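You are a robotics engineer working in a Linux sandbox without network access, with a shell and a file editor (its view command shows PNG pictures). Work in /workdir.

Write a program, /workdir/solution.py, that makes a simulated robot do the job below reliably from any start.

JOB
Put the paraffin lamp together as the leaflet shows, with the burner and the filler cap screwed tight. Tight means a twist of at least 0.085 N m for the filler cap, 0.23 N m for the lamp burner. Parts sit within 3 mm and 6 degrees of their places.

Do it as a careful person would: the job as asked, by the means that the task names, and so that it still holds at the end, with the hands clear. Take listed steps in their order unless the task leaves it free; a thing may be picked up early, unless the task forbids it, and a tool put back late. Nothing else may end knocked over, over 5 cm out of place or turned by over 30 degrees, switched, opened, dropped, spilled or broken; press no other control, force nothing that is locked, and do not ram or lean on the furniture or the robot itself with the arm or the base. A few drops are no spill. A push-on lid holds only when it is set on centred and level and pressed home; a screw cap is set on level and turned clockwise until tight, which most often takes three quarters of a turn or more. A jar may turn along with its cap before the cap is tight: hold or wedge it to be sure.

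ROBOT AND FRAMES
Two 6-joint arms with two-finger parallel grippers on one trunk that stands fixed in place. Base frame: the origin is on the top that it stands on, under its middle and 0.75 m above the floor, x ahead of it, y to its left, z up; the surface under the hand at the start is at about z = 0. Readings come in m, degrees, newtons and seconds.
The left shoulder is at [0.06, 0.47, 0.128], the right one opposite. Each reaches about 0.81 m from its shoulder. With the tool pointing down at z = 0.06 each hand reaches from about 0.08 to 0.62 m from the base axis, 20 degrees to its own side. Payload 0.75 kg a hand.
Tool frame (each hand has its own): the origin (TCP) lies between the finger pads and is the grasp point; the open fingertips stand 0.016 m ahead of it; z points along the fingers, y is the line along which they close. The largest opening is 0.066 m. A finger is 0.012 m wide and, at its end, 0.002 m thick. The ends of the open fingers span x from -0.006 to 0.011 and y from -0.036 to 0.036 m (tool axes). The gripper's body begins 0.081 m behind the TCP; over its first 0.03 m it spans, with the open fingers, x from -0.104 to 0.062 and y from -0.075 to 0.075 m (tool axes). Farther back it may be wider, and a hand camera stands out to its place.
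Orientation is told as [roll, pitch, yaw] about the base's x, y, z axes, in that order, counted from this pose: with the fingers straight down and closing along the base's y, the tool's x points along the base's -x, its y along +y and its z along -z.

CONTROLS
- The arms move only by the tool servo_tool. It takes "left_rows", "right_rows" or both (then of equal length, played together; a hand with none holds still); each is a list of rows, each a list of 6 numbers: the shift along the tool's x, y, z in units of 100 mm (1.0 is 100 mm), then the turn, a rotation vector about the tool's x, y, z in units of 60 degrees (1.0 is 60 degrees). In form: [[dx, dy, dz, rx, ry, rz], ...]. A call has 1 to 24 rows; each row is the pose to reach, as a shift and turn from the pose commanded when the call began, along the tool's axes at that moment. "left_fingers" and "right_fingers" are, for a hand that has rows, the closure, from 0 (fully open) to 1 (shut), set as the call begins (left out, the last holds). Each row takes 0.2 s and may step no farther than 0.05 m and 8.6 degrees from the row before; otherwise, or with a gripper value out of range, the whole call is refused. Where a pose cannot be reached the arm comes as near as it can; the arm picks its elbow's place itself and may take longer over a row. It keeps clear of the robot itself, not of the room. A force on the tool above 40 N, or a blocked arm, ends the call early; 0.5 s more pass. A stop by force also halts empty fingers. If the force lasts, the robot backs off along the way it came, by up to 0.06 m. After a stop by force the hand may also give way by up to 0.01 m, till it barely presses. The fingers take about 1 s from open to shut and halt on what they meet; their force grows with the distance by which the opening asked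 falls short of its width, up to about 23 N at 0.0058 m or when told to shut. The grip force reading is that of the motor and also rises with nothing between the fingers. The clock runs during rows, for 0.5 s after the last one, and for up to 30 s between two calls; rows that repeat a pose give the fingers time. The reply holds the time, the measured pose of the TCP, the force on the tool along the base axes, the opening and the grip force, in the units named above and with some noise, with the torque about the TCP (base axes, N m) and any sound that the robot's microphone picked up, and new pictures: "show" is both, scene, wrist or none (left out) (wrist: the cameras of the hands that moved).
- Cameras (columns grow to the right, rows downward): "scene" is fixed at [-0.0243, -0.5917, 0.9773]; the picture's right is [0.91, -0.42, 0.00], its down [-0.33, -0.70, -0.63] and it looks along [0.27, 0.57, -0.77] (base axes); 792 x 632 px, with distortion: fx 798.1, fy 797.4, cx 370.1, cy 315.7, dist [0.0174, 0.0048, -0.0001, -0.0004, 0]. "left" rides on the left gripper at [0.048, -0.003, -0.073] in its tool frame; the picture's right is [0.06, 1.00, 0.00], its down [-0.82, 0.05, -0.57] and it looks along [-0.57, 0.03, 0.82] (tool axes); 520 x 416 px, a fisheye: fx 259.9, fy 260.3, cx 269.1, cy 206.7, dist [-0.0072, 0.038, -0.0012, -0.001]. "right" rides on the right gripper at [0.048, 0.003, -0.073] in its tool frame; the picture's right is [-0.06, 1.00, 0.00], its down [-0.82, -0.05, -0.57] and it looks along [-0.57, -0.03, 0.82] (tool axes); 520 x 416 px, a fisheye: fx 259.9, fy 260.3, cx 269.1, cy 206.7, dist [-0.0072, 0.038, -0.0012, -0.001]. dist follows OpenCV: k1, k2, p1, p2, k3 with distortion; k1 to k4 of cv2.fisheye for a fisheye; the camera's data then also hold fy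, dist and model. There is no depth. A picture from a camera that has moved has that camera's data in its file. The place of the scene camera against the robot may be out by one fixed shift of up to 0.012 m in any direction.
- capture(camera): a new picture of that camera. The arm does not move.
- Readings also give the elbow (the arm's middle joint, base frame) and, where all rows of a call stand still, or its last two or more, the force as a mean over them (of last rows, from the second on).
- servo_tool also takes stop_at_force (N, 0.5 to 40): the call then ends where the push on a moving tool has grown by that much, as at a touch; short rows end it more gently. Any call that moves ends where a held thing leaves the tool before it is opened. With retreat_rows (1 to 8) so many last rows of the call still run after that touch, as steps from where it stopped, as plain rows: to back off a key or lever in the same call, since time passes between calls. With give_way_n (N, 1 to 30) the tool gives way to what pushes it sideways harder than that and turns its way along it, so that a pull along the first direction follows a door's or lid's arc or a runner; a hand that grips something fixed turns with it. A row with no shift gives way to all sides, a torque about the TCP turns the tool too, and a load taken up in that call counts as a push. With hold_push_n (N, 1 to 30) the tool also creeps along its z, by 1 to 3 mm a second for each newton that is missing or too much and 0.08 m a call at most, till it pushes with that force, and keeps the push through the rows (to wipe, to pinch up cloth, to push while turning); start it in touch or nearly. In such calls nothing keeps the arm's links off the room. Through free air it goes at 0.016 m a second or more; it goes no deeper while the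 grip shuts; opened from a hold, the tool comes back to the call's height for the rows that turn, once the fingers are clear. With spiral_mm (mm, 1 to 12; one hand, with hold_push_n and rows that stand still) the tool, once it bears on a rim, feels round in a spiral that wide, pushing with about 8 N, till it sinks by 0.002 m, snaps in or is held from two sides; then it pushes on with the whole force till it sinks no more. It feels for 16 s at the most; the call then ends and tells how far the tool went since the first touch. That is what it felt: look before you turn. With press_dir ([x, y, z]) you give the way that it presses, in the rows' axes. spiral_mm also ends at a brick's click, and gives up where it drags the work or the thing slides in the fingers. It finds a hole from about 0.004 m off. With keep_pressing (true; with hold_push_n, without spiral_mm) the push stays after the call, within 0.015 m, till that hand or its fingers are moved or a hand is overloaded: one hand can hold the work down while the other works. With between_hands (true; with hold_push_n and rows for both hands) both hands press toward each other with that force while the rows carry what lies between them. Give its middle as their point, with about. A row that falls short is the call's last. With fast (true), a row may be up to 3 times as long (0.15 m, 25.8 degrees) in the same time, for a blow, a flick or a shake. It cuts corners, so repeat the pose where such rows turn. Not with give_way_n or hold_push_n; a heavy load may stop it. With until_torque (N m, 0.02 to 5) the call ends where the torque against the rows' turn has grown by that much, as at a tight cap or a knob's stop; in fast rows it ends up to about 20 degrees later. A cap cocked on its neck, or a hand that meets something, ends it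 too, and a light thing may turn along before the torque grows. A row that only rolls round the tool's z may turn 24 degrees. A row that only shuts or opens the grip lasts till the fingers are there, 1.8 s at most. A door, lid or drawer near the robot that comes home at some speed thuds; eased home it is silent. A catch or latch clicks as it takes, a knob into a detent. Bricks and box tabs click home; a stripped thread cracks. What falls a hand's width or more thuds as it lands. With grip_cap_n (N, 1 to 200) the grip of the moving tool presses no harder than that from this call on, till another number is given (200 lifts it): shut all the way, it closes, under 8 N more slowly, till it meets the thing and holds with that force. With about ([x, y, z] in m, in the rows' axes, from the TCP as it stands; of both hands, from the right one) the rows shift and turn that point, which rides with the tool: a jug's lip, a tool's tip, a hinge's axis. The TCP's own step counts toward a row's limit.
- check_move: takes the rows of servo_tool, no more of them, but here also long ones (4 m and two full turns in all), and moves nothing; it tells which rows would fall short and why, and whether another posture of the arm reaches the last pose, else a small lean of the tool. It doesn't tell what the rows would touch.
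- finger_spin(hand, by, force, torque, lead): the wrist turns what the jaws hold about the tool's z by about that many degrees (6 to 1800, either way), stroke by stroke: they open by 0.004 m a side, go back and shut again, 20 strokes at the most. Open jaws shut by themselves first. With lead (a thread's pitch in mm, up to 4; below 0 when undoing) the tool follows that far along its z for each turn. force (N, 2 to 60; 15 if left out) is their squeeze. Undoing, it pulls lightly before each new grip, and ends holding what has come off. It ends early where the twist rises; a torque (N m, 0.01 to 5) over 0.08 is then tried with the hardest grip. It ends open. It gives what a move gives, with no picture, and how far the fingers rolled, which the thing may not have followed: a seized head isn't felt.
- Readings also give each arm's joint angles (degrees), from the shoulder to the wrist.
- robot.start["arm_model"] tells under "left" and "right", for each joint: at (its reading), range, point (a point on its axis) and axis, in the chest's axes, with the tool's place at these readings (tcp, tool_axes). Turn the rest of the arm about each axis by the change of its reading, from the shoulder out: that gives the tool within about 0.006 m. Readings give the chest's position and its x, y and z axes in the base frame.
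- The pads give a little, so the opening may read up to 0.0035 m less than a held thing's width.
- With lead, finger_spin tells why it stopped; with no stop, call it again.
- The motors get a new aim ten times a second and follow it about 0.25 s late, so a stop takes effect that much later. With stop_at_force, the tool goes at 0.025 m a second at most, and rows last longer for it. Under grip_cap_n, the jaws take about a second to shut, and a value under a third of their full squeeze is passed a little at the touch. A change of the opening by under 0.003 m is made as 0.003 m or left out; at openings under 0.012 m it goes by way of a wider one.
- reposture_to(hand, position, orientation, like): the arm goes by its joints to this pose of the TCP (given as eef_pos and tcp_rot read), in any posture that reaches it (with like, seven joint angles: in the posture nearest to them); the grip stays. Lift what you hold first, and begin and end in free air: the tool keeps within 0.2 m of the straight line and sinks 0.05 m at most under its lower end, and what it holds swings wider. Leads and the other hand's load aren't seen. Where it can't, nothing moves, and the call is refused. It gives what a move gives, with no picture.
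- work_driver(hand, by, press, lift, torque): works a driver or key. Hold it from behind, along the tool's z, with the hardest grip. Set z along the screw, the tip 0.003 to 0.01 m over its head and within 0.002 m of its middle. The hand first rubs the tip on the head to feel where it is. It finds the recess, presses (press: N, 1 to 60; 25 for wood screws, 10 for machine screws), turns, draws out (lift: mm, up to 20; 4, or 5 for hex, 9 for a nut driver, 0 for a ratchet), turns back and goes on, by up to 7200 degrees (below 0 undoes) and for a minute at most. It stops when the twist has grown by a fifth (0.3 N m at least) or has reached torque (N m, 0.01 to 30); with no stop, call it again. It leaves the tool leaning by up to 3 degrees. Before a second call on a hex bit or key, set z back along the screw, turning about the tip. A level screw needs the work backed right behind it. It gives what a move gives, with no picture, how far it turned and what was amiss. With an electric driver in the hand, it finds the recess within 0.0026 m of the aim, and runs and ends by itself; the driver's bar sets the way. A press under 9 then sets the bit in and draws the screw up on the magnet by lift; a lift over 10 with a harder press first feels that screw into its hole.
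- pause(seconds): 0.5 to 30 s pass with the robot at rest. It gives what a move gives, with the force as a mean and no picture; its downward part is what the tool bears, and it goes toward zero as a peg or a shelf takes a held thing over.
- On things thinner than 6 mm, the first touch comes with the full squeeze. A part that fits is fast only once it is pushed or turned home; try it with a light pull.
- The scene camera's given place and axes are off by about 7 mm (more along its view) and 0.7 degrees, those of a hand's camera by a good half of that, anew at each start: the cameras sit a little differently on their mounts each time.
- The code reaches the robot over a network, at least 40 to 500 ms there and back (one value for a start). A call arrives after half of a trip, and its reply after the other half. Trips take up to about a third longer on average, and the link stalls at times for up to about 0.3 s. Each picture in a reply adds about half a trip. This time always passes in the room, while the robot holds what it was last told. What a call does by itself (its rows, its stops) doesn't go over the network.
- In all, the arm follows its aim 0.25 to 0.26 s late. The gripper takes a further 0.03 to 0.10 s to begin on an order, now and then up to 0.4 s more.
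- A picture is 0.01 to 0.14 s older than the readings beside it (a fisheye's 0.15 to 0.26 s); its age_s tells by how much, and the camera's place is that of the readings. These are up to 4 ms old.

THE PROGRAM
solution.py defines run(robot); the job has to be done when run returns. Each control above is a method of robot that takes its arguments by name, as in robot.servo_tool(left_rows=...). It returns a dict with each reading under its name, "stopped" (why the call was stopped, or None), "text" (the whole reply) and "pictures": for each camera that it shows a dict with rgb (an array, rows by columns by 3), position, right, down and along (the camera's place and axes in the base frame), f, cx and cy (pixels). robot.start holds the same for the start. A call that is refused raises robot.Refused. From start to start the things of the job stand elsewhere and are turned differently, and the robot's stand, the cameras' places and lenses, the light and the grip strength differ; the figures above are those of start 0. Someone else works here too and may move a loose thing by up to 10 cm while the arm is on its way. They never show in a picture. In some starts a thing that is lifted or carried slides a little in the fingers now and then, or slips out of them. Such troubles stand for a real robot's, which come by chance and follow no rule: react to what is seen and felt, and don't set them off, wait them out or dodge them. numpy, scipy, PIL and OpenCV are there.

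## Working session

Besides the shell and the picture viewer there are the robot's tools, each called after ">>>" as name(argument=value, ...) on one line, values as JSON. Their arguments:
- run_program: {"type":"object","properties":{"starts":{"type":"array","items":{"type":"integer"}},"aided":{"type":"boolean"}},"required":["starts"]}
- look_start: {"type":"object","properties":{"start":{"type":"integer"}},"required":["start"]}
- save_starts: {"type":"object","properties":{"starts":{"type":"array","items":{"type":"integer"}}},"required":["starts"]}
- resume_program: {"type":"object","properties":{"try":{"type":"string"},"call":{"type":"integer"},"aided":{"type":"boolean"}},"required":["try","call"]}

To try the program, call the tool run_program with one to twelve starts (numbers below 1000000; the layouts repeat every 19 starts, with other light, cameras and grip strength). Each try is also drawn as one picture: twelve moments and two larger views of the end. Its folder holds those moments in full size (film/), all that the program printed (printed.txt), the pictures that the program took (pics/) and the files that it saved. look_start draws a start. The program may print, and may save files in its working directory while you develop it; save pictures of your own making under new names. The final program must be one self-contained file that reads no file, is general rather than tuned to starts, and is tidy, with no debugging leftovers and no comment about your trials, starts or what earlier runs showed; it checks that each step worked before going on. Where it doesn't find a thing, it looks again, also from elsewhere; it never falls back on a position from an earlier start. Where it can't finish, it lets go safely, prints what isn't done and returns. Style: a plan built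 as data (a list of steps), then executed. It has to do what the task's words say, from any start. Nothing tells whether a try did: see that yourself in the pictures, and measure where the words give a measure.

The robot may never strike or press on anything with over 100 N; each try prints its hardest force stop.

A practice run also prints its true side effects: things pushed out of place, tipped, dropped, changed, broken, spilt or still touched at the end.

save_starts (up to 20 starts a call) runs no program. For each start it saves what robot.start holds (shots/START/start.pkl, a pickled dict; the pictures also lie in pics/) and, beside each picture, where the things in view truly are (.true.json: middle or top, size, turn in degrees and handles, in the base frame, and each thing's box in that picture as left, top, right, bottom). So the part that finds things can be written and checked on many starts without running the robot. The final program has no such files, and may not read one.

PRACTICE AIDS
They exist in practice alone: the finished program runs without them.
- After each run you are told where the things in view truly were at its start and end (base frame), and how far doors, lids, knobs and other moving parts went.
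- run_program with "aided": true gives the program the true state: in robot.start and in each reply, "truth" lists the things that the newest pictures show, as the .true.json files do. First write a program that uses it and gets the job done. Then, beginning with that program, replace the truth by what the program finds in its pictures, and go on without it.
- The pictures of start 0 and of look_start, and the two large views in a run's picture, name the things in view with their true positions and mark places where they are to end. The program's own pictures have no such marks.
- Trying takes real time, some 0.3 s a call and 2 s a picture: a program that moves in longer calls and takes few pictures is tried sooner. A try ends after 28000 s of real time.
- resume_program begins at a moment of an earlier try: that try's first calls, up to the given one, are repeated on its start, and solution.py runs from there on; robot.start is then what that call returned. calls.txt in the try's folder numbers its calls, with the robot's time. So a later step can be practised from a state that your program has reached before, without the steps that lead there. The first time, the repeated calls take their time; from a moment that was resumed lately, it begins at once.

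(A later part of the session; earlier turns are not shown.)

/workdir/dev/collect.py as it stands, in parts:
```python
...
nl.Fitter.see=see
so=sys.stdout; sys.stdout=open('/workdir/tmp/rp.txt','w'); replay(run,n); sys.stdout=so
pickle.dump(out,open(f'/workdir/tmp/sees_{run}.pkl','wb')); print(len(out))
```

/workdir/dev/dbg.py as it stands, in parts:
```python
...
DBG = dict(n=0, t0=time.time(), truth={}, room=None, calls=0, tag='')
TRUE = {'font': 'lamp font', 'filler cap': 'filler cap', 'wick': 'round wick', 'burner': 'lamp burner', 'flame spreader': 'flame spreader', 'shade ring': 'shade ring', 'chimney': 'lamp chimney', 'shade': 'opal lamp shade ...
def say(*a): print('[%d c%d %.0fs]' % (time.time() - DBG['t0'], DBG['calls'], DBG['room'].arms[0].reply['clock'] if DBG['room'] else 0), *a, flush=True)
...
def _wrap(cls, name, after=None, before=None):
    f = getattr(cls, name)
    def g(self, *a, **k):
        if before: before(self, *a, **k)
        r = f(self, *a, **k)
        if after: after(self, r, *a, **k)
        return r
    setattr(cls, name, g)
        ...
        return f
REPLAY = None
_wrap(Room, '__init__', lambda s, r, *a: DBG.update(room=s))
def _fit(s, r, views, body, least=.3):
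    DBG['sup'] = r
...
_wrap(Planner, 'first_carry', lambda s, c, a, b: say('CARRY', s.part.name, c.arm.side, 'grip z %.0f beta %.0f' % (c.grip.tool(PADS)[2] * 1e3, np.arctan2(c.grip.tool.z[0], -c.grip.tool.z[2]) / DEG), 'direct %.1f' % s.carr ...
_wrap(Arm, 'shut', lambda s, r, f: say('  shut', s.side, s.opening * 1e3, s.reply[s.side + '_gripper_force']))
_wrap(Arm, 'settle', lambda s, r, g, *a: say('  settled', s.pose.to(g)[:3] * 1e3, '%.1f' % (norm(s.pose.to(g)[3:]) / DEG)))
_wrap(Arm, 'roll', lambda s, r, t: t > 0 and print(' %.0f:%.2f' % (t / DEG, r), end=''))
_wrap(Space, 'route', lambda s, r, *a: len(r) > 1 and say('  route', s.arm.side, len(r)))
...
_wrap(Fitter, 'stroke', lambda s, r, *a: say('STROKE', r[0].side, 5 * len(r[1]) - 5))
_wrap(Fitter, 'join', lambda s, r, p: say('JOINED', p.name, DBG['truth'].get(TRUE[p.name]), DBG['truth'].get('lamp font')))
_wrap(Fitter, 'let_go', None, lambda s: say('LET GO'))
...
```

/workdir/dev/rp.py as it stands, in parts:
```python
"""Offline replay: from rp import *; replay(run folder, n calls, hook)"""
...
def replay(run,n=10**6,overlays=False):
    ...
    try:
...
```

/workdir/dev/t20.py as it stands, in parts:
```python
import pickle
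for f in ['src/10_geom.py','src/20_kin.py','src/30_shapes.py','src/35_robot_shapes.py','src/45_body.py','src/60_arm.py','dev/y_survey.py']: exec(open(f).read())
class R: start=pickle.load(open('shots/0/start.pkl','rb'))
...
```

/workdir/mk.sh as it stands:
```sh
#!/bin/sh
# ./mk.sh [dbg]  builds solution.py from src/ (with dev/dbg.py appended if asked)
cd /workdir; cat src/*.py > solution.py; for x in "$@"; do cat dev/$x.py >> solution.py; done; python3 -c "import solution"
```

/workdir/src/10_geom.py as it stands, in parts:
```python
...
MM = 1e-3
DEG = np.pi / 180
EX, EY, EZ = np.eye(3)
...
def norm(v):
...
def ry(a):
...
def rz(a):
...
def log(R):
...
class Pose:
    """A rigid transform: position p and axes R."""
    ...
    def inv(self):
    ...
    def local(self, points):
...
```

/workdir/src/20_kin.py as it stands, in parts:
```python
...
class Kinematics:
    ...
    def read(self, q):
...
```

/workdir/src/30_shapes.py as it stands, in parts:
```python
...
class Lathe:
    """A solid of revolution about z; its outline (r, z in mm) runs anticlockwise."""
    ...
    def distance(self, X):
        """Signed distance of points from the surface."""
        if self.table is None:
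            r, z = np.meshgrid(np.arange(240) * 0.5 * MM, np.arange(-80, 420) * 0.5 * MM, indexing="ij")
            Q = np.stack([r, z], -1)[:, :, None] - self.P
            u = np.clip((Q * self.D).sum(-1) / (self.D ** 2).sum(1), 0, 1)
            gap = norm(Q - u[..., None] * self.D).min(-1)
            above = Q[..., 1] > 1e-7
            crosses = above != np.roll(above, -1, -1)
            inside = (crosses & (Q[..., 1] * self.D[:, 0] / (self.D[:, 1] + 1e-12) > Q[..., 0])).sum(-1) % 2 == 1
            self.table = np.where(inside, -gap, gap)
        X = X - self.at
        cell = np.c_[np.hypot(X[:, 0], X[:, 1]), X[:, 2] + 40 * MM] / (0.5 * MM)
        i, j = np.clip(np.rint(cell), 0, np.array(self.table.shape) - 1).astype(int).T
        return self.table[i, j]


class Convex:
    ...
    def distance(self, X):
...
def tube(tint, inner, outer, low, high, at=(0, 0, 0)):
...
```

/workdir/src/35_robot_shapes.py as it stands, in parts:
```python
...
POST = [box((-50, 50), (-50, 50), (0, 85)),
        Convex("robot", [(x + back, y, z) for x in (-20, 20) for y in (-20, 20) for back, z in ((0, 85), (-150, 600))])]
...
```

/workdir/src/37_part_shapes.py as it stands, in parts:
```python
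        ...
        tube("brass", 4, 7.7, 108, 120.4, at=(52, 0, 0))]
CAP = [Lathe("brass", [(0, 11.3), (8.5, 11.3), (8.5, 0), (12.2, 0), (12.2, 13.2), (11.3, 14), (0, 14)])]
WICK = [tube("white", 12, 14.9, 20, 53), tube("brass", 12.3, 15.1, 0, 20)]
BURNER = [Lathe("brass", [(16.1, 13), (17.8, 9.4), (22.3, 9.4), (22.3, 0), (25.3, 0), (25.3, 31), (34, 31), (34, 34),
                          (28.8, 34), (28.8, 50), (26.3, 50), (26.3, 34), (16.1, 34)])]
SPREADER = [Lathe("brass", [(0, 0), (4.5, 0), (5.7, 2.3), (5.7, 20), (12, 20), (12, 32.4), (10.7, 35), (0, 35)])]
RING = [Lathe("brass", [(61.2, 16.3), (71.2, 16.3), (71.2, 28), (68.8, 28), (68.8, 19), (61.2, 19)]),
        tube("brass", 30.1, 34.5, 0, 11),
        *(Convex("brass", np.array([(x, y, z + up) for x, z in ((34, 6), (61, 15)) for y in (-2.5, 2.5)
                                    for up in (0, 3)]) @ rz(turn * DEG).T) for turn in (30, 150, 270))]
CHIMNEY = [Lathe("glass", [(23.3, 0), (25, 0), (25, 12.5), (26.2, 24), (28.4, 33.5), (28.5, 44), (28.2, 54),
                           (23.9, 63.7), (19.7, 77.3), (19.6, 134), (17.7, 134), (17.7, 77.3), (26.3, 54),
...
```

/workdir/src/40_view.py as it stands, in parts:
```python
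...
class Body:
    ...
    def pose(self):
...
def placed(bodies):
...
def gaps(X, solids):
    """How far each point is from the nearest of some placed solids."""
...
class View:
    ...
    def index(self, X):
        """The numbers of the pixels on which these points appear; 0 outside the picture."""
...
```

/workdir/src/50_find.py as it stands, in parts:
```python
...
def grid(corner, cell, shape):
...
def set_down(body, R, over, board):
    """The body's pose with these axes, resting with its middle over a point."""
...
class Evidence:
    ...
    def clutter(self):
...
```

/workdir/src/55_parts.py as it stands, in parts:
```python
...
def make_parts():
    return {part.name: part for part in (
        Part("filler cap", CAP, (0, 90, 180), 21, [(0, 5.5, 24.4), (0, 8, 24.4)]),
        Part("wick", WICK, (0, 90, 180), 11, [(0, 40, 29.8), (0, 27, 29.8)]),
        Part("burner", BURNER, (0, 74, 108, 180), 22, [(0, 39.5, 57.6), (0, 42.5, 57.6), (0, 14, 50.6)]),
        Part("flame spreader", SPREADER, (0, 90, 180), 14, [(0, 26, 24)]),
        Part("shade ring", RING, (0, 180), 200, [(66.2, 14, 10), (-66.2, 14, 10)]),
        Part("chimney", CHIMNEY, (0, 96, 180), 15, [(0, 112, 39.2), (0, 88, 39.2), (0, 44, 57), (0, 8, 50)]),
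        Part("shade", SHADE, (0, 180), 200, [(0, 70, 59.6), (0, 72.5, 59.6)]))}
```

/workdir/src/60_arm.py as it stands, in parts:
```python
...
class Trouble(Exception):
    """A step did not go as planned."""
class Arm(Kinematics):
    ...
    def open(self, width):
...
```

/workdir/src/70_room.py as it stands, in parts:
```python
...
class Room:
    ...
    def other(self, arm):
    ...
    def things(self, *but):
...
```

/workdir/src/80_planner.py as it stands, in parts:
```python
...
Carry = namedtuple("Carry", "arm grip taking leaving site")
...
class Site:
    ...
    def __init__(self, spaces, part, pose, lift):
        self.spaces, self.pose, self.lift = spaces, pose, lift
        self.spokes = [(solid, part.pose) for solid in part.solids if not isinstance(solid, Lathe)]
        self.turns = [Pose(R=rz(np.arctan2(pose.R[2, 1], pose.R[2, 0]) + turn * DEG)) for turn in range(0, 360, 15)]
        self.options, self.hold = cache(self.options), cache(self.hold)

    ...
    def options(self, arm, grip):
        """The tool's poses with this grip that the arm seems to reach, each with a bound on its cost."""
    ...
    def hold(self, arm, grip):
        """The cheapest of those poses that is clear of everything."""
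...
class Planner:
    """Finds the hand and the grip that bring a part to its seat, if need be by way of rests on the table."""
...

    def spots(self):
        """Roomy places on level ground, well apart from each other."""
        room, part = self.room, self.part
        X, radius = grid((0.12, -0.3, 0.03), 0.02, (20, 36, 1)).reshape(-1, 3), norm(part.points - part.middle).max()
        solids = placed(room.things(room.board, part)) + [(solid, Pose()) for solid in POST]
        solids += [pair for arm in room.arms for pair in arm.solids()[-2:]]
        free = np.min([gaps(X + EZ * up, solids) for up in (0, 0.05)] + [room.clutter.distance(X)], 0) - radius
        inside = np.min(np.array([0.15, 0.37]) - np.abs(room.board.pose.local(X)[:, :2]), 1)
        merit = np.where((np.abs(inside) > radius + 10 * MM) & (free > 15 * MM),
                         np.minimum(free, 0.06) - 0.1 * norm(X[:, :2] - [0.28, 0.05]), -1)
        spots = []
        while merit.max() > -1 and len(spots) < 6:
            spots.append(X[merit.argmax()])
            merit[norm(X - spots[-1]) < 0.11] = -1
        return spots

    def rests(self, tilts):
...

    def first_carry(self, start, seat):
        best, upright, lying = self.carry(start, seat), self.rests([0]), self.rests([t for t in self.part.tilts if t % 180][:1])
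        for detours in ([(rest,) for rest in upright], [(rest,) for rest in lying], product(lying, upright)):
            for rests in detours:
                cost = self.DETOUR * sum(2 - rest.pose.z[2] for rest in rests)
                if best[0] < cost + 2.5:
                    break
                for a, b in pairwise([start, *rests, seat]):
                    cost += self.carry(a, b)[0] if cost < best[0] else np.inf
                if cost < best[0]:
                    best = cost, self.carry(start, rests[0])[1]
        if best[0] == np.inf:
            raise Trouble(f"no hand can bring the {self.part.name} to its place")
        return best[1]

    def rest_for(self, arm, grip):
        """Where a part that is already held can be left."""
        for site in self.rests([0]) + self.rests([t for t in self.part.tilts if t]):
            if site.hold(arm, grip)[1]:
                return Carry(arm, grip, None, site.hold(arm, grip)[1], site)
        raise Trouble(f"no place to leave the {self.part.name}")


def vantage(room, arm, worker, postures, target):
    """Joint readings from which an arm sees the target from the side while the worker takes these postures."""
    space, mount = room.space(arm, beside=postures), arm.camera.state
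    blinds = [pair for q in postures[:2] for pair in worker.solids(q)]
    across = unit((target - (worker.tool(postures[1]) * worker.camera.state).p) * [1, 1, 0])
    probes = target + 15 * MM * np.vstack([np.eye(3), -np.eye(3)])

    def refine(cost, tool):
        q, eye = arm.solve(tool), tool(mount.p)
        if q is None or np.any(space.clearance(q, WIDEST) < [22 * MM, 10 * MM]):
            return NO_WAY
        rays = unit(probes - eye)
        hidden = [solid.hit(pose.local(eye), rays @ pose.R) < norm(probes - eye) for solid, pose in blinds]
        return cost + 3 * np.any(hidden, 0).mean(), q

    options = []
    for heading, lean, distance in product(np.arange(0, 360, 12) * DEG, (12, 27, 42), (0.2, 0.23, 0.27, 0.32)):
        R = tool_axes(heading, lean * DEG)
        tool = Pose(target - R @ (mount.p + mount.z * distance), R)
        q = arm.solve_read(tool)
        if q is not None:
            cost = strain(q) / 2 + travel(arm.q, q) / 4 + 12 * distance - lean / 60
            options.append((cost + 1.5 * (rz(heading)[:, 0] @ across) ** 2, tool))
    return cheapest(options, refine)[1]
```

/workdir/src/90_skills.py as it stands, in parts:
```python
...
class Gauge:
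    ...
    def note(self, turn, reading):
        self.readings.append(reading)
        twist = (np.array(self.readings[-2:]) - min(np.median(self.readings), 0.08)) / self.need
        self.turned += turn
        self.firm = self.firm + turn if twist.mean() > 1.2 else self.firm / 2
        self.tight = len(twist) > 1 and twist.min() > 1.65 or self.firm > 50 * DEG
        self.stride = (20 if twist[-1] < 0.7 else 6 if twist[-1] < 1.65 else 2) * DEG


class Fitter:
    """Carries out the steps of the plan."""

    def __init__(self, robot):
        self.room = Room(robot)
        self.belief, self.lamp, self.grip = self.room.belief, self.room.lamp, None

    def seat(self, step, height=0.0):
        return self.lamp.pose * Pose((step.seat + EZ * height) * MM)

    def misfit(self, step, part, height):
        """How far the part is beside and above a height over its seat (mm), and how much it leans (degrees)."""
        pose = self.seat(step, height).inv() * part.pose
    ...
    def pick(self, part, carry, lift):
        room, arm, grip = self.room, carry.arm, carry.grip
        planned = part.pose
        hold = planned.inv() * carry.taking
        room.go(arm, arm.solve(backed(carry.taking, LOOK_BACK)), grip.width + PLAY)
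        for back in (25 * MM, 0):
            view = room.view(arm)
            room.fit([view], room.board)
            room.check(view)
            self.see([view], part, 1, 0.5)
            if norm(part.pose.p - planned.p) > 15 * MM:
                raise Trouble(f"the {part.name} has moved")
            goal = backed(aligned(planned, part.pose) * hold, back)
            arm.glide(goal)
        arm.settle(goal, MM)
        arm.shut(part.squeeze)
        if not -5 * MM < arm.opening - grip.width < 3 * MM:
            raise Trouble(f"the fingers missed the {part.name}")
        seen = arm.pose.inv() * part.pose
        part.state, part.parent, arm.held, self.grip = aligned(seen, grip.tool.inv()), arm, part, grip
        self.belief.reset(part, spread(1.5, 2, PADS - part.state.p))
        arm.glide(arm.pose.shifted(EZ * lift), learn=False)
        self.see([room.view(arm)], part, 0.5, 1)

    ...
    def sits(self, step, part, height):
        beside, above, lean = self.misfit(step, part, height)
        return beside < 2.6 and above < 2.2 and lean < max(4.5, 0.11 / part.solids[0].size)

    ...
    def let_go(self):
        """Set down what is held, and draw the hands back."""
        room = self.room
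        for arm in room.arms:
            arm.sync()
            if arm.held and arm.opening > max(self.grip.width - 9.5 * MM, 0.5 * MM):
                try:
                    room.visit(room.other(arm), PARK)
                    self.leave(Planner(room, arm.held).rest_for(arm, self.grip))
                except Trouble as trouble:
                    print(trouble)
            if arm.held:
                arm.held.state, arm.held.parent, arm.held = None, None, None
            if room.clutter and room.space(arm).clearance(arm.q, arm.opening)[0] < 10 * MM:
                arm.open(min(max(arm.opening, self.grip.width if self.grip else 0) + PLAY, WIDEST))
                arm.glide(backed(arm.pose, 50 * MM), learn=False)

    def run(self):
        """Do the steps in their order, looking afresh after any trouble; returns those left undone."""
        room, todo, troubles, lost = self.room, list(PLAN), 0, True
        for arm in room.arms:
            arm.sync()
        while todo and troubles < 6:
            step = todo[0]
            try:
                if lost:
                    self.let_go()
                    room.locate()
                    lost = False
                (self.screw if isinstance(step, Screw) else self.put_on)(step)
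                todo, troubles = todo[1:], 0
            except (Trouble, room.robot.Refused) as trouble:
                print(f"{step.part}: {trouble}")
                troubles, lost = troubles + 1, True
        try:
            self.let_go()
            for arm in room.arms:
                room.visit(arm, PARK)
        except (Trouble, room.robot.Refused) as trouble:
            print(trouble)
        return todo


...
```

```bash
cd /workdir && for p in "filler cap" wick burner "flame spreader" "shade ring"; do echo $p; python3 dev/reshape.py "$p" 020_start0 | grep -v "^[1-5] supp\| 0$"; cp tmp/a.png "tmp/rs_${p// /_}.png"; done
cat > dev/t33.py <<'E'
from rp import *
old=nl.Planner.rest_for
def rf(s,arm,grip):
    sys.stdout=so; print('spots',s.spots()); 
    for site in s.rests([0]): print(site.pose.p,len(site.options(arm,grip)),site.hold(arm,grip)[0])
    room,part=s.room,s.part
    X=grid((0.12, -0.3, 0.03), 0.02, (20, 36, 1)).reshape(-1, 3)
    print((room.clutter.distance(X).reshape(20,36)*100).astype(int))
    raise Done
nl.Planner.rest_for=rf
so=sys.stdout; sys.stdout=open('/workdir/tmp/rp.txt','w'); replay('020_start0',660)
E
python3 dev/t33.py
```

```text
filler cap
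0 support 0.733
6 support 0.628
[12.2  0. ] [12.36  0.12] [0.06 0.11] 449
[12.2 13.2] [12.53 11.66] [0.06 0.4 ] 267
[11.3 14. ] [11.84 13.97] [0.03 0.1 ] 846
z resid [-0.15  0.1   0.09  0.05 -0.12  0.11  0.17  0.28  0.31 -0.31  0.19 -0.05  0.26 -0.16  0.03 -0.16  0.13]
wick
0 support 0.819
6 support 0.688
[12. 20.] [12.04 20.06] [0.32 0.78] 114
[14.9 20. ] [15.14 19.91] [0.06 0.17] 505
[14.9 53. ] [14.63 53.1 ] [0.04 0.1 ] 659
[12. 53.] [11.78 53.15] [0.04 0.1 ] 573
[12.3  0. ] [12.65  0.02] [0.21 0.15] 54
[15.1  0. ] [14.8  -0.07] [0.1  0.12] 262
[15.1 20. ] [15.05 19.81] [0.07 0.17] 395
[12.3 20. ] [12.09 19.93] [0.32 0.78] 118
z resid [-0.11 -0.12  0.24  0.82  0.78  0.37  0.17  0.54 -0.2  -0.18]
burner
0 support 0.707
6 support 0.575
[16.1 13. ] [16.42 12.96] [0.36 1.26] 24
[17.8  9.4] [18.  8.] [0.44 0.82] 126
[22.3  0. ] [22.86  0.01] [0.25 0.15] 69
[25.3  0. ] [25.13  0.15] [0.12 0.11] 229
[25.3 31. ] [25.39 31.15] [0.18 0.29] 76
[34. 31.] [33.29 31.27] [0.11 0.12] 248
[34. 34.] [34.1 34.6] [0.04 0.11] 1123
[28.8 34. ] [28.87 33.09] [0.07 0.21] 386
[28.8 50. ] [29.02 50.31] [0.04 0.09] 1459
[26.3 50. ] [26.03 49.7 ] [0.04 0.09] 1055
[26.3 34. ] [26.2 34.6] [0.11 0.25] 493
[16.1 34. ] [16.11 35.05] [0.04 0.14] 650
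z resid [-0.04  0.18  0.36  0.62  0.28  0.01  0.48 -0.33 -0.   -0.08 -0.03 -0.11  0.4   0.25]
flame spreader
0 support 0.784
6 support 0.671
[4.5 0. ] [3.96 0.06] [0.62 0.14] 9
[5.7 2.3] [5.28 1.17] [0.11 0.24] 122
[ 5.7 20. ] [ 5.86 19.98] [0.18 1.5 ] 47
[12. 20.] [11.94 20.31] [0.11 0.16] 183
[12.  32.4] [12.06 31.44] [0.15 0.71] 46
[10.7 35. ] [10.56 35.32] [0.06 0.11] 371
z resid [-0.07  0.29  0.77  0.85  0.74  0.41  0.76  0.14  0.03]
shade ring
0 support 0.754
6 support 0.603
[61.2 16.3] [60.61 16.99] [0.42 0.22] 390
[71.2 16.3] [70.94 16.19] [0.08 0.11] 778
[71.2 28. ] [70.92 28.25] [0.07 0.08] 1121
[68.8 28. ] [68.66 28.12] [0.07 0.09] 870
[68.8 19. ] [70.97 16.25] [0.08 0.11] 919
[61.2 19. ] [60.25 17.27] [0.08 0.11] 754
[30.1  0. ] [31.09  0.05] [0.22 0.14] 289
[34.5  0. ] [34.26  0.16] [0.11 0.11] 394
[34.5 11. ] [34.38 11.25] [0.07 0.11] 926
[30.1 11. ] [29.94 11.26] [0.08 0.11] 748
z resid [0.55 0.8  1.27 0.6  0.1  0.18 0.35 0.83 0.36]
spots []
[[12 14 15 17 19 20 22 23 24 26 28 29 31 33 34 36 38 40 42 44 45 47 49 51 49 47 45 43 41 39 38 36 34 32 30 29]
 [11 13 14 16 17 19 20 22 23 25 27 28 30 32 34 35 37 39 41 43 45 47 49 51 49 48 46 44 42 40 38 37 35 33 31 30]
 [10 12 13 15 16 17 19 20 22 24 26 27 29 31 33 35 37 38 40 42 44 46 48 50 50 48 47 45 43 41 39 38 36 34 32 31]
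 [ 9 10 12 13 15 16 18 19 21 23 25 27 28 30 32 34 36 38 40 42 44 46 48 50 50 48 46 44 42 40 39 37 35 33 31 30]
 [ 7  9 10 12 13 15 17 18 20 22 24 26 28 30 32 34 35 37 39 41 43 45 47 49 49 47 45 43 42 40 38 36 34 32 30 29]
 [ 6  8  9 11 12 14 16 18 20 21 23 25 27 29 31 33 35 37 39 41 43 45 47 49 49 47 45 43 41 39 37 35 33 31 30 28]
 [ 5  6  8 10 11 13 15 17 19 21 23 25 27 29 31 33 35 37 39 41 43 45 47 49 48 46 44 42 41 39 37 35 33 31 29 27]
 [ 4  5  7  9 11 13 15 17 19 21 23 25 27 29 31 33 35 37 39 41 43 45 47 49 48 46 44 42 40 38 36 34 32 30 28 26]
 [ 3  5  7  9 11 13 15 17 19 21 23 25 27 29 31 33 35 37 39 41 43 45 47 49 48 46 44 42 40 38 36 34 32 30 28 26]
 [ 3  5  7  9 11 13 15 17 19 21 23 25 27 29 31 33 35 37 39 41 43 45 47 49 48 46 44 42 40 38 36 34 32 30 28 26]
 [ 3  5  7  9 11 13 15 17 19 21 23 25 27 29 31 33 35 37 39 41 43 45 47 47 47 46 44 42 40 38 36 34 32 30 28 26]
 [ 3  5  7  9 11 13 15 17 19 21 23 25 27 29 31 33 35 37 39 41 43 45 45 45 45 45 44 42 40 38 36 34 32 30 28 26]
 [ 3  5  7  9 11 13 15 17 19 21 23 25 27 29 31 33 35 37 39 41 43 43 43 43 43 43 43 42 40 38 36 34 32 30 28 26]
 [ 3  5  7  9 11 13 15 17 19 21 23 25 27 29 31 33 35 37 39 41 41 41 41 41 41 41 41 41 40 38 36 34 32 30 28 26]
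 [ 4  5  7  9 11 13 15 17 19 21 23 25 27 29 31 33 35 37 39 39 39 39 39 39 39 39 39 39 39 38 36 34 32 30 28 26]
 [ 4  6  8 10 12 13 15 17 19 21 23 25 27 29 31 33 35 37 38 37 37 37 37 37 37 37 37 37 37 37 36 34 32 30 28 26]
 [ 6  7  9 11 13 14 16 18 20 22 24 25 27 29 31 33 35 36 36 35 35 35 35 35 35 35 35 35 35 35 36 34 32 30 28 26]
 [ 7  8 10 12 13 15 17 19 21 22 24 26 28 30 32 34 34 34 34 33 33 33 33 33 33 33 33 33 33 33 34 34 32 30 28 26]
 [ 8  9 11 13 15 16 18 20 21 23 25 27 29 31 32 32 32 32 32 31 31 31 31 31 31 31 31 31 31 31 32 32 32 30 28 26]
 [ 9 10 12 14 16 17 19 21 22 24 26 28 29 31 31 30 30 30 30 29 29 29 29 29 29 29 29 29 29 29 30 30 31 30 28 26]]
```

```bash
cd /workdir && python3 - <<'E'
s=open('src/30_shapes.py').read()
s=s.replace('''        i, j = np.clip(np.rint(cell), 0, np.array(self.table.shape) - 1).astype(int).T
        return self.table[i, j]''','''        within = np.clip(cell, 0, np.array(self.table.shape) - 1)
        return self.table[tuple(np.rint(within).astype(int).T)] + norm(cell - within) * 0.4 * MM''')
open('src/30_shapes.py','w').write(s)

s=open('src/37_part_shapes.py').read()
s=s.replace("(12.2, 0), (12.2, 13.2), (11.3, 14), (0, 14)","(12.4, 0), (12.4, 13.2), (11.8, 14), (0, 14)")
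s=s.replace('tube("white", 12, 14.9, 20, 53), tube("brass", 12.3, 15.1, 0, 20)','tube("white", 11.8, 14.7, 20, 53.1), tube("brass", 12.3, 15, 0, 20)')
s=s.replace("(28.8, 34), (28.8, 50), (26.3, 50), (26.3, 34), (16.1, 34)","(28.9, 34), (28.9, 50.1), (26.1, 50.1), (26.1, 34.5), (16.1, 34.5)")
s=s.replace("(12, 20), (12, 32.4), (10.7, 35), (0, 35)","(12, 20.3), (12, 32.2), (10.6, 35.4), (0, 35.4)").replace("(5.7, 20), (12, 20.3)","(5.7, 20.3), (12, 20.3)")
s=s.replace("[(61.2, 16.3), (71.2, 16.3), (71.2, 28), (68.8, 28), (68.8, 19), (61.2, 19)]","[(60.6, 16.3), (71, 16.3), (71, 28.4), (68.7, 28.4), (68.7, 18.5), (60.6, 18.5)]").replace('tube("brass", 30.1, 34.5, 0, 11)','tube("brass", 30, 34.4, 0, 11.3)')
a=s.index("CHIMNEY ="); b=s.index("SHADE =")
s=s[:a]+'''CHIMNEY = [Lathe("glass", [(23.3, 0), (25.1, 0), (25.7, 23), (28.7, 35.5), (29.1, 45), (28.9, 54), (24.9, 66),
                           (20.1, 80.5), (19.9, 136), (17.8, 136), (18, 80), (26.8, 54), (26.8, 35), (23.3, 23)])]
'''+s[b:]
open('src/37_part_shapes.py','w').write(s)

s=open('src/55_parts.py').read()
s=s.replace("(66.2, 14, 10), (-66.2, 14, 10)","(65.8, 14, 10), (-65.8, 14, 10)").replace("(0, 44, 57)","(0, 44, 57.6)")
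open('src/55_parts.py','w').write(s)

s=open('src/80_planner.py').read()
a=s.index("    def spots(self)"); b=s.index("    def first_carry")
s=s[:a]+'''    def spots(self, radius):
        """Roomy places on level ground, well apart from each other."""
        room, X = self.room, grid((0.12, -0.3, 0.03), 0.02, (20, 36, 1)).reshape(-1, 3)
        solids = placed(room.things(room.board, self.part)) + [(solid, Pose()) for solid in POST]
        solids += [pair for arm in room.arms for pair in arm.solids()[-2:]]
        free = np.min([gaps(X + EZ * up, solids) for up in (0, 0.05)] + [room.clutter.distance(X)], 0) - radius
        inside = np.min(np.array([0.15, 0.37]) - np.abs(room.board.pose.local(X)[:, :2]), 1)
        merit = np.where((np.abs(inside) > radius + 10 * MM) & (free > 15 * MM),
                         np.minimum(free, 0.06) - 0.1 * norm(X[:, :2] - [0.28, 0.05]), -1)
        spots = []
        while merit.max() > -1 and len(spots) < 6:
            spots.append(X[merit.argmax()])
            merit[norm(X - spots[-1]) < 0.11] = -1
        return spots

    def rests(self, tilts):
        part, sites = self.part, []
        for tilt in tilts:
            spots = self.spots(norm(((part.points - part.middle) @ ry(tilt * DEG).T)[:, :2]).max())
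            turns = [rz(heading * DEG) @ ry(tilt * DEG) for heading in range(0, 360, 45 if tilt % 180 else 360)]
            sites += [self.site(set_down(part, R, spot, self.room.board)) for spot in spots for R in turns]
        return sites

'''+s[b:]
a=s.index("    def rest_for"); b=s.index("def vantage")
s=s[:a]+'''    def rest_for(self, arm, grip, origin):
        """Where a part that is already held can be left: upright, or as it was found."""
        for site in self.rests([0]) + [self.site(origin)] + self.rests(self.part.tilts[1:]):
            if site.hold(arm, grip)[1]:
                return Carry(arm, grip, None, site.hold(arm, grip)[1], site)
        raise Trouble(f"no place to leave the {self.part.name}")


'''+s[b:]
s=s.replace("self.spokes = [(solid, part.pose) for solid in part.solids if not isinstance(solid, Lathe)]","self.spokes = [(solid, part.pose) for solid in part.solids if not isinstance(solid, Lathe)]")
open('src/80_planner.py','w').write(s)

s=open('src/90_skills.py').read()
s=s.replace("self.belief, self.lamp, self.grip = self.room.belief, self.room.lamp, None","self.belief, self.lamp = self.room.belief, self.room.lamp\n        self.grip = self.origin = None")
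s=s.replace("        seen = arm.pose.inv() * part.pose\n","        seen, self.origin = arm.pose.inv() * part.pose, part.pose\n")
s=s.replace("rest_for(arm, self.grip)","rest_for(arm, self.grip, self.origin)")
s=s.replace("beside < 2.6 and above < 2.2 and","beside < 2.8 and above < 3 and")
s=s.replace("len(twist) > 1 and twist.min() > 1.65 or","len(twist) > 1 and twist.min() > 1.3 and twist.mean() > 1.6 or").replace("6 if twist[-1] < 1.65 else 2","6 if twist[-1] < 1.5 else 2")
s=s.replace("while todo and troubles < 6:","while todo and troubles < self.PATIENCE:").replace('''    """Carries out the steps of the plan."""
''','''    """Carries out the steps of the plan."""

    PATIENCE = 6
''')
open('src/90_skills.py','w').write(s)
s=open('dev/dbg.py').read()
s=s.replace("REPLAY = None\n","REPLAY = None\nFitter.PATIENCE = 3\n")
s=s.replace("print(' %.0f:%.2f' % (t / DEG, r), end='')","DBG.setdefault('tw', []).append('%.0f:%.2f' % (t / DEG, r))")
s=s.replace("_wrap(Arm, 'shut'","_wrap(Arm, 'relax', lambda s, r: DBG.get('tw') and say('  TW', *DBG.pop('tw')))\n_wrap(Arm, 'shut'")
s=s.replace("say('JOINED', p.name, DBG['truth'].get(TRUE[p.name]), DBG['truth'].get('lamp font'))","say('JOINED', p.name, *[(t['centre'], t['tilt'], t['yaw']) for t in (DBG['truth'].get(TRUE[p.name]), DBG['truth'].get('lamp font')) if t])")
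open('dev/dbg.py','w').write(s)
E
./mk.sh dbg; (while true; do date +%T; free -m | sed -n 2p; ps -eo pcpu,rss,args --sort=-pcpu | head -4 | cut -c1-100; sleep 120; done > tmp/mon.txt 2>&1 &) ; echo ok
```

```text
ok
```

>>> run_program(starts=[0,1,6], aided=true)

```text
start 0: the program ran to its end; ended at 1226 s after 649 calls; force stops 0; side effects: none; picture: runs/021_start0/film.png
truly, at the start (base frame, m): round wick middle [0.223, 0.332, 0.039], turned 4.0 degrees; flame spreader middle [0.381, -0.257, 0.03], turned 115.0 degrees; shade ring middle [0.426, -0.089, 0.026], turned 64.0 degrees; lamp chimney middle [0.145, 0.314, 0.067], turned -162.0 degrees; opal lamp shade middle [0.38, 0.36, 0.052], turned -90.0 degrees; filler cap middle [0.224, 0.424, 0.019], turned 106.0 degrees; lamp burner middle [0.252, -0.054, 0.037], turned -79.0 degrees; khaki shorts middle [0.341, -0.424, 0.034], its own corners (two of the hem, then the upper outer ends) [[0.351, -0.378, 0.001], [0.222, -0.387, 0.001], [0.223, -0.491, 0.006], [0.371, -0.517, 0.002]], the middle of its top edge [0.265, -0.444, 0.001], 18% lying open; lamp font middle [0.29, 0.09, 0.095], turned -90.0 degrees; lamp board middle [0.32, 0.09, 0.012], turned -90.0 degrees; paraffin lamp leaflet middle [0.621, 0.318, 0.133], turned -87.0 degrees
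truly, at the end (base frame, m): shade ring middle [0.29, 0.091, 0.168], turned 109.0 degrees; lamp chimney middle [0.29, 0.09, 0.221], turned -150.0 degrees; opal lamp shade middle [0.289, 0.092, 0.213], turned -128.0 degrees; filler cap middle [0.29, 0.039, 0.128], turned 74.0 degrees; lamp burner middle [0.289, 0.09, 0.145], turned -77.0 degrees; khaki shorts middle [0.341, -0.424, 0.034], its own corners (two of the hem, then the upper outer ends) [[0.351, -0.378, 0.001], [0.222, -0.387, 0.001], [0.223, -0.491, 0.006], [0.371, -0.517, 0.002]], the middle of its top edge [0.265, -0.444, 0.001], 18% lying open
The lamp is put together.

[700 c649 1226s] END mem 589 cpu 73

start 1: the program ran to its end; ended at 1929 s after 937 calls; force stops 0; side effects: none; picture: runs/021_start1/film.png
truly, at the start (base frame, m): round wick middle [0.146, -0.045, 0.027], turned -167.0 degrees; flame spreader middle [0.48, -0.053, 0.018], turned 56.0 degrees; shade ring middle [0.465, -0.179, 0.026], turned 178.0 degrees; lamp chimney middle [0.432, 0.154, 0.079], turned -156.0 degrees; opal lamp shade middle [0.348, 0.399, 0.052], turned 161.0 degrees; filler cap middle [0.254, 0.237, 0.019], turned 165.0 degrees; lamp burner middle [0.313, -0.266, 0.037], turned -163.0 degrees; lamp font middle [0.29, 0.04, 0.095], turned -90.0 degrees; lamp board middle [0.32, 0.04, 0.012], turned -90.0 degrees; khaki shorts middle [0.341, -0.474, 0.034], its own corners (two of the hem, then the upper outer ends) [[0.351, -0.428, 0.001], [0.222, -0.437, 0.001], [0.223, -0.541, 0.006], [0.371, -0.567, 0.002]], the middle of its top edge [0.265, -0.494, 0.001], 18% lying open; paraffin lamp leaflet middle [0.612, 0.324, 0.133], turned -89.0 degrees
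truly, at the end (base frame, m): shade ring middle [0.288, 0.042, 0.168], turned -125.0 degrees; lamp chimney middle [0.288, 0.041, 0.221], turned -174.0 degrees; opal lamp shade middle [0.288, 0.042, 0.213], turned 97.0 degrees; filler cap middle [0.286, -0.01, 0.128], turned 162.0 degrees; khaki shorts middle [0.341, -0.474, 0.034], its own corners (two of the hem, then the upper outer ends) [[0.351, -0.428, 0.001], [0.222, -0.437, 0.001], [0.223, -0.541, 0.006], [0.371, -0.567, 0.002]], the middle of its top edge [0.265, -0.494, 0.001], 18% lying open; paraffin lamp leaflet middle [0.612, 0.324, 0.133], turned -89.0 degrees
filler cap: the filler cap has moved
flame spreader: the flame spreader doesn't go in
shade: the left arm stopped: stopped in row 8 (left hand): the held thing left the tool; the commanded pose is now the measured one
The lamp is put together.

[1052 c937 1929s] END mem 592 cpu 117

start 6: the program ran to its end; ended at 1327 s after 695 calls; force stops 0; side effects: none; picture: runs/021_start6/film.png
truly, at the start (base frame, m): round wick middle [0.195, 0.222, 0.039], turned -4.0 degrees; flame spreader middle [0.255, -0.086, 0.03], turned -86.0 degrees; shade ring middle [0.418, -0.249, 0.026], turned -20.0 degrees; lamp chimney middle [0.422, 0.167, 0.079], turned 104.0 degrees; opal lamp shade middle [0.302, 0.388, 0.052], turned -89.0 degrees; filler cap middle [0.141, 0.042, 0.007], turned -113.0 degrees; lamp burner middle [0.426, -0.093, 0.037], turned -109.0 degrees; lamp font middle [0.29, 0.04, 0.095], turned -90.0 degrees; lamp board middle [0.32, 0.04, 0.012], turned -90.0 degrees; paraffin lamp leaflet middle [0.617, 0.286, 0.133], turned -98.0 degrees
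truly, at the end (base frame, m): shade ring middle [0.29, 0.04, 0.168], turned 68.0 degrees; lamp chimney middle [0.289, 0.04, 0.221], turned 86.0 degrees; opal lamp shade middle [0.291, 0.039, 0.213], turned -113.0 degrees; filler cap middle [0.289, -0.012, 0.128], turned -117.0 degrees; lamp burner middle [0.289, 0.041, 0.145], turned -100.0 degrees; khaki shorts middle [0.341, -0.474, 0.034], its own corners (two of the hem, then the upper outer ends) [[0.351, -0.428, 0.001], [0.222, -0.437, 0.001], [0.223, -0.541, 0.006], [0.371, -0.567, 0.002]], the middle of its top edge [0.265, -0.494, 0.001], 18% lying open
The lamp is put together.

[750 c695 1327s] END mem 592 cpu 73
```

```bash
cd /workdir; sed -n '7,18p' tmp/mon.txt; pkill -f "sleep 120"; cat > dev/lg.sh <<'E'
#!/bin/sh
# dev/lg.sh RUN from-regex n
grep -v "settled\|see font" /workdir/runs/$1/log.txt | sed 's/terr//; s/filler cap/cap/; s/flame //; s/^\[[0-9]* /[/; s/  */ /g; s/\[ /[/g; s/array//g' | grep -m1 -A$3 "$2" | cut -c1-${4:-150}
E
chmod +x dev/lg.sh; grep -h "TW" runs/021_start*/log.txt | grep " [26]:" | cut -c1-150; dev/lg.sh 021_start1 "plan spreader" 62
```

```text
19:14:37
Mem:            3984        1734        1827          13         647        2250
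%CPU   RSS COMMAND
19:16:37
Mem:            3984        1764        1791          13         653        2220
%CPU   RSS COMMAND
[213 c187 349s]   TW 20:0.02 20:0.03 20:0.04 20:0.17 2:0.18 2:0.21
[422 c398 715s]   TW 20:0.08 20:0.09 20:0.32 6:0.43 2:0.45 2:0.49
[273 c212 474s]   TW 20:0.10 6:0.07 20:0.01 20:0.08 20:0.05 4:0.06
[297 c239 512s]   TW 6:0.13 6:0.16 6:0.18 2:0.24
[533 c458 937s]   TW 20:0.06 20:0.05 20:0.18 20:0.45 2:0.45
[181 c136 298s]   TW 20:0.04 20:0.11 6:0.05 20:0.03 20:0.06 4:0.03
[194 c154 321s]   TW 20:0.08 20:0.08 20:0.08 20:0.11 6:0.09 4:0.07
[245 c223 411s]   TW 20:0.21 2:0.15 6:0.16 6:0.17 6:0.18 2:0.11 20:0.29 2:0.21
[470 c446 811s]   TW 20:0.05 20:0.11 20:0.04 20:0.09 20:0.11 20:0.26 6:0.42 6:0.42 6:0.45 2:0.68
[c468 968s] plan spreader
[c468 968s] CARRY spreader right grip z 26 beta 23 direct 0.3 to seat q [44.9 37.7 72.5 0.4 46.1 -0.2] [65. 25.2 63.5 3.5 67.8 -9.2]
[c472 981s] see spreader #47 sup 0.76 moved [1. 0.2 -0.5] 1.0 [0.6 1.1 1.6] tilt 1/0 yaw 56.0
[c474 986s] see spreader #48 sup 0.78 moved [-0.3 -0.2 0.3] 0.5 [0.3 1. 2. ] tilt 1/0 yaw 56.0
[c480 997s] shut right 22.8 11.3
[c482 1000s] see spreader #49 sup 0.88 moved [-1.4 -1.4 -2.3] 0.5 [-0.5 0.9 2.6] tilt 1/0 yaw 56.0
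[c482 1000s] route right 4
[c483 1006s] route left 3
[c486 1022s] WATCH (([-219.8, 38.9, 53.5]), ([95.4, 4.2, 97.2, -42.8, 75.8, 94.7])) own [-21. -62. 100.9]
[c488 1022s] see spreader #50 sup 0.70 moved [-0. -0.4 0.4] 0.1 [-2. 0.6 1.7] tilt 1/0 yaw 85.0
[c491 1025s] see spreader #51 sup 0.72 moved [-0.1 0. 0. ] 0.2 [-1.6 1.3 2.2] tilt 0/1 yaw 85.0
[c491 1025s] misfit at 35 [1.5 -1. 0.5] [1.4 -0.3]
[c498 1035s] see spreader #52 sup 0.74 moved [-0. -0. -0.] 0.1 [-1.9 0.9 1.9] tilt 0/0 yaw 85.0
[c498 1035s] misfit at 24 [1.2 -0.3 0.5] [1. -0.7]
[c506 1045s] see spreader #53 sup 0.67 moved [0.1 0.2 -0.1] 0.1 [-2.1 1.3 1.7] tilt 1/0 yaw 85.0
[c506 1045s] misfit at 13 [0.6 3.5 0.2] [-0.6 0.1]
[c510 1050s] see spreader #54 sup 0.73 moved [0. -0. 0.1] 0.1 [-2.1 1.7 2.4] tilt 1/0 yaw 86.0
[c510 1050s] misfit at 35 [1.1 2.2 0.4] [-1. 0.4]
[c518 1060s] see spreader #55 sup 0.74 moved [-0.1 -0.1 0. ] 0.2 [-2. 1.1 1.9] tilt 0/0 yaw 86.0
[c518 1060s] misfit at 24 [0.7 0.7 0.2] [0.6 0.4]
[c523 1066s] see spreader #56 sup 0.68 moved [-0. -0.1 0.1] 0.0 [-1.5 0.7 1.7] tilt 1/1 yaw 86.0
[c523 1066s] misfit at 13 [1.3 4.5 0.4] [-1.1 0.7]
[c527 1071s] see spreader #57 sup 0.71 moved [0.1 0. 0. ] 0.2 [-1.8 0.9 2.3] tilt 1/0 yaw 85.0
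[c527 1071s] misfit at 35 [1.6 1. 0.4] [-0.4 1.6]
[c532 1078s] see spreader #58 sup 0.74 moved [-0.1 0.1 -0.1] 0.2 [-2.2 1.3 1.7] tilt 0/0 yaw 85.0
[c532 1078s] misfit at 24 [1. 1.4 0.2] [0.2 1. ]
[c537 1084s] see spreader #59 sup 0.69 moved [0.1 0.2 -0.1] 0.1 [-2.3 1.2 1.7] tilt 1/1 yaw 85.0
[c537 1084s] misfit at 13 [1.2 4.4 0.7] [-0.7 0.9]
[c541 1089s] see spreader #60 sup 0.67 moved [-0.1 -0.1 0.2] 0.1 [-2. 1.2 2.3] tilt 1/0 yaw 85.0
[c541 1089s] misfit at 35 [1.7 -0. 0.5] [-1.7 0.4]
[c549 1100s] see spreader #61 sup 0.72 moved [-0. -0. 0.] 0.0 [-1.6 1. 2.1] tilt 0/0 yaw 85.0
[c549 1100s] misfit at 24 [1.6 1.8 0.1] [-1.4 0.6]
[c557 1110s] see spreader #62 sup 0.68 moved [0.1 0. -0.1] 0.2 [-1.7 1.1 1.9] tilt 1/0 yaw 85.0
[c557 1110s] misfit at 13 [0.7 3.6 0.5] [-0.4 0.6]
[c561 1115s] see spreader #63 sup 0.69 moved [-0. -0. -0.] 0.1 [-1.8 1.3 2.5] tilt 1/0 yaw 84.0
[c561 1115s] misfit at 35 [0.6 0.2 0.3] [0.3 0.5]
[c569 1125s] see spreader #64 sup 0.72 moved [-0. -0.1 0.1] 0.0 [-2.2 1.5 2. ] tilt 0/0 yaw 84.0
[c569 1125s] misfit at 24 [1.5 2.7 0.2] [1.2 -0.9]
[c577 1135s] see spreader #65 sup 0.67 moved [-0.1 0. -0. ] 0.1 [-2.5 0.8 2.7] tilt 1/1 yaw 84.0
[c577 1135s] misfit at 13 [0.7 4.4 0.3] [0.7 -0.2]
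spreader: the flame spreader doesn't go in
[c578 1139s] LET GO
[c580 1141s] route left 4
[c583 1156s] route right 5
[c586 1164s] see spreader #66 sup 0.82 moved [0.2 0.2 -0.1] 0.3 [-2.2 1.2 1.2] tilt 0/0 yaw 85.0
[c591 1171s] see spreader #67 sup 0.82 moved [-0. 0.2 -0.1] 0.2 [-2.3 1. 1.3] tilt 0/0 yaw 86.0
[c597 1182s] see spreader #68 sup 0.80 moved [0.5 0.4 -0.2] 0.4 [-1.4 1.1 0.2] tilt 1/0 yaw 86.0
[c597 1182s] route right 3
[c621 1259s] LOCATED board [319.7 42.1 0.1] [8.5 9.3 9. 8.5 7.5 6.4 8.7 8.9 9. 8.1 8.9 8.8 6.6 6.1 8.3 9.2 8.8 9. 9.3 8.3 8.9 8.8 9. ] mem 592
 leaflet [612.5 327.3 133.7] [0.8 2.2 0.7] tilt 0/0 yaw -89.0
 font [286.4 43.2 97. ] [-1.3 0.1 2. ] tilt 0/0 yaw -92.0
 spreader [139.9 39.4 18.9] [-1.7 0.3 0.9] tilt 1/0 yaw 86.0
 shade ring [464.4 -177.8 28.7] [-0.3 0.1 2.7] tilt 1/0 yaw 178.0
 chimney [431.8 155.2 80.7] [0.1 0.1 1.7] tilt 0/0 yaw -156.0
 shade [348.2 402. 52.8] [0.5 1.9 0.8] tilt 0/0 yaw 160.0
[c622 1259s] plan spreader
[c622 1259s] CARRY spreader left grip z 26 beta 11 direct 0.1 to seat q [82.2 18.7 103.2 -7. 47.8 30.2] [63.1 17.4 73.5 -1.6 77. 7.1]
[c626 1281s] see spreader #70 sup 0.52 moved [0.6 -0. -0.4] 0.1 [-1.1 0.3 0.6] tilt 1/0 yaw 86.0
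[c628 1287s] see spreader #71 sup 0.58 moved [-0.5 0. -0. ] 0.5 [-1.4 0.3 0.5] tilt 0/0 yaw 86.0
[c631 1294s] shut left 22.8 12.0
[c633 1297s] see spreader #72 sup 0.78 moved [-0.2 0.5 0.3] 0.1 [-1.1 0.4 0.4] tilt 1/1 yaw 86.0
[c633 1297s] route left 5
[c635 1307s] route right 4
```

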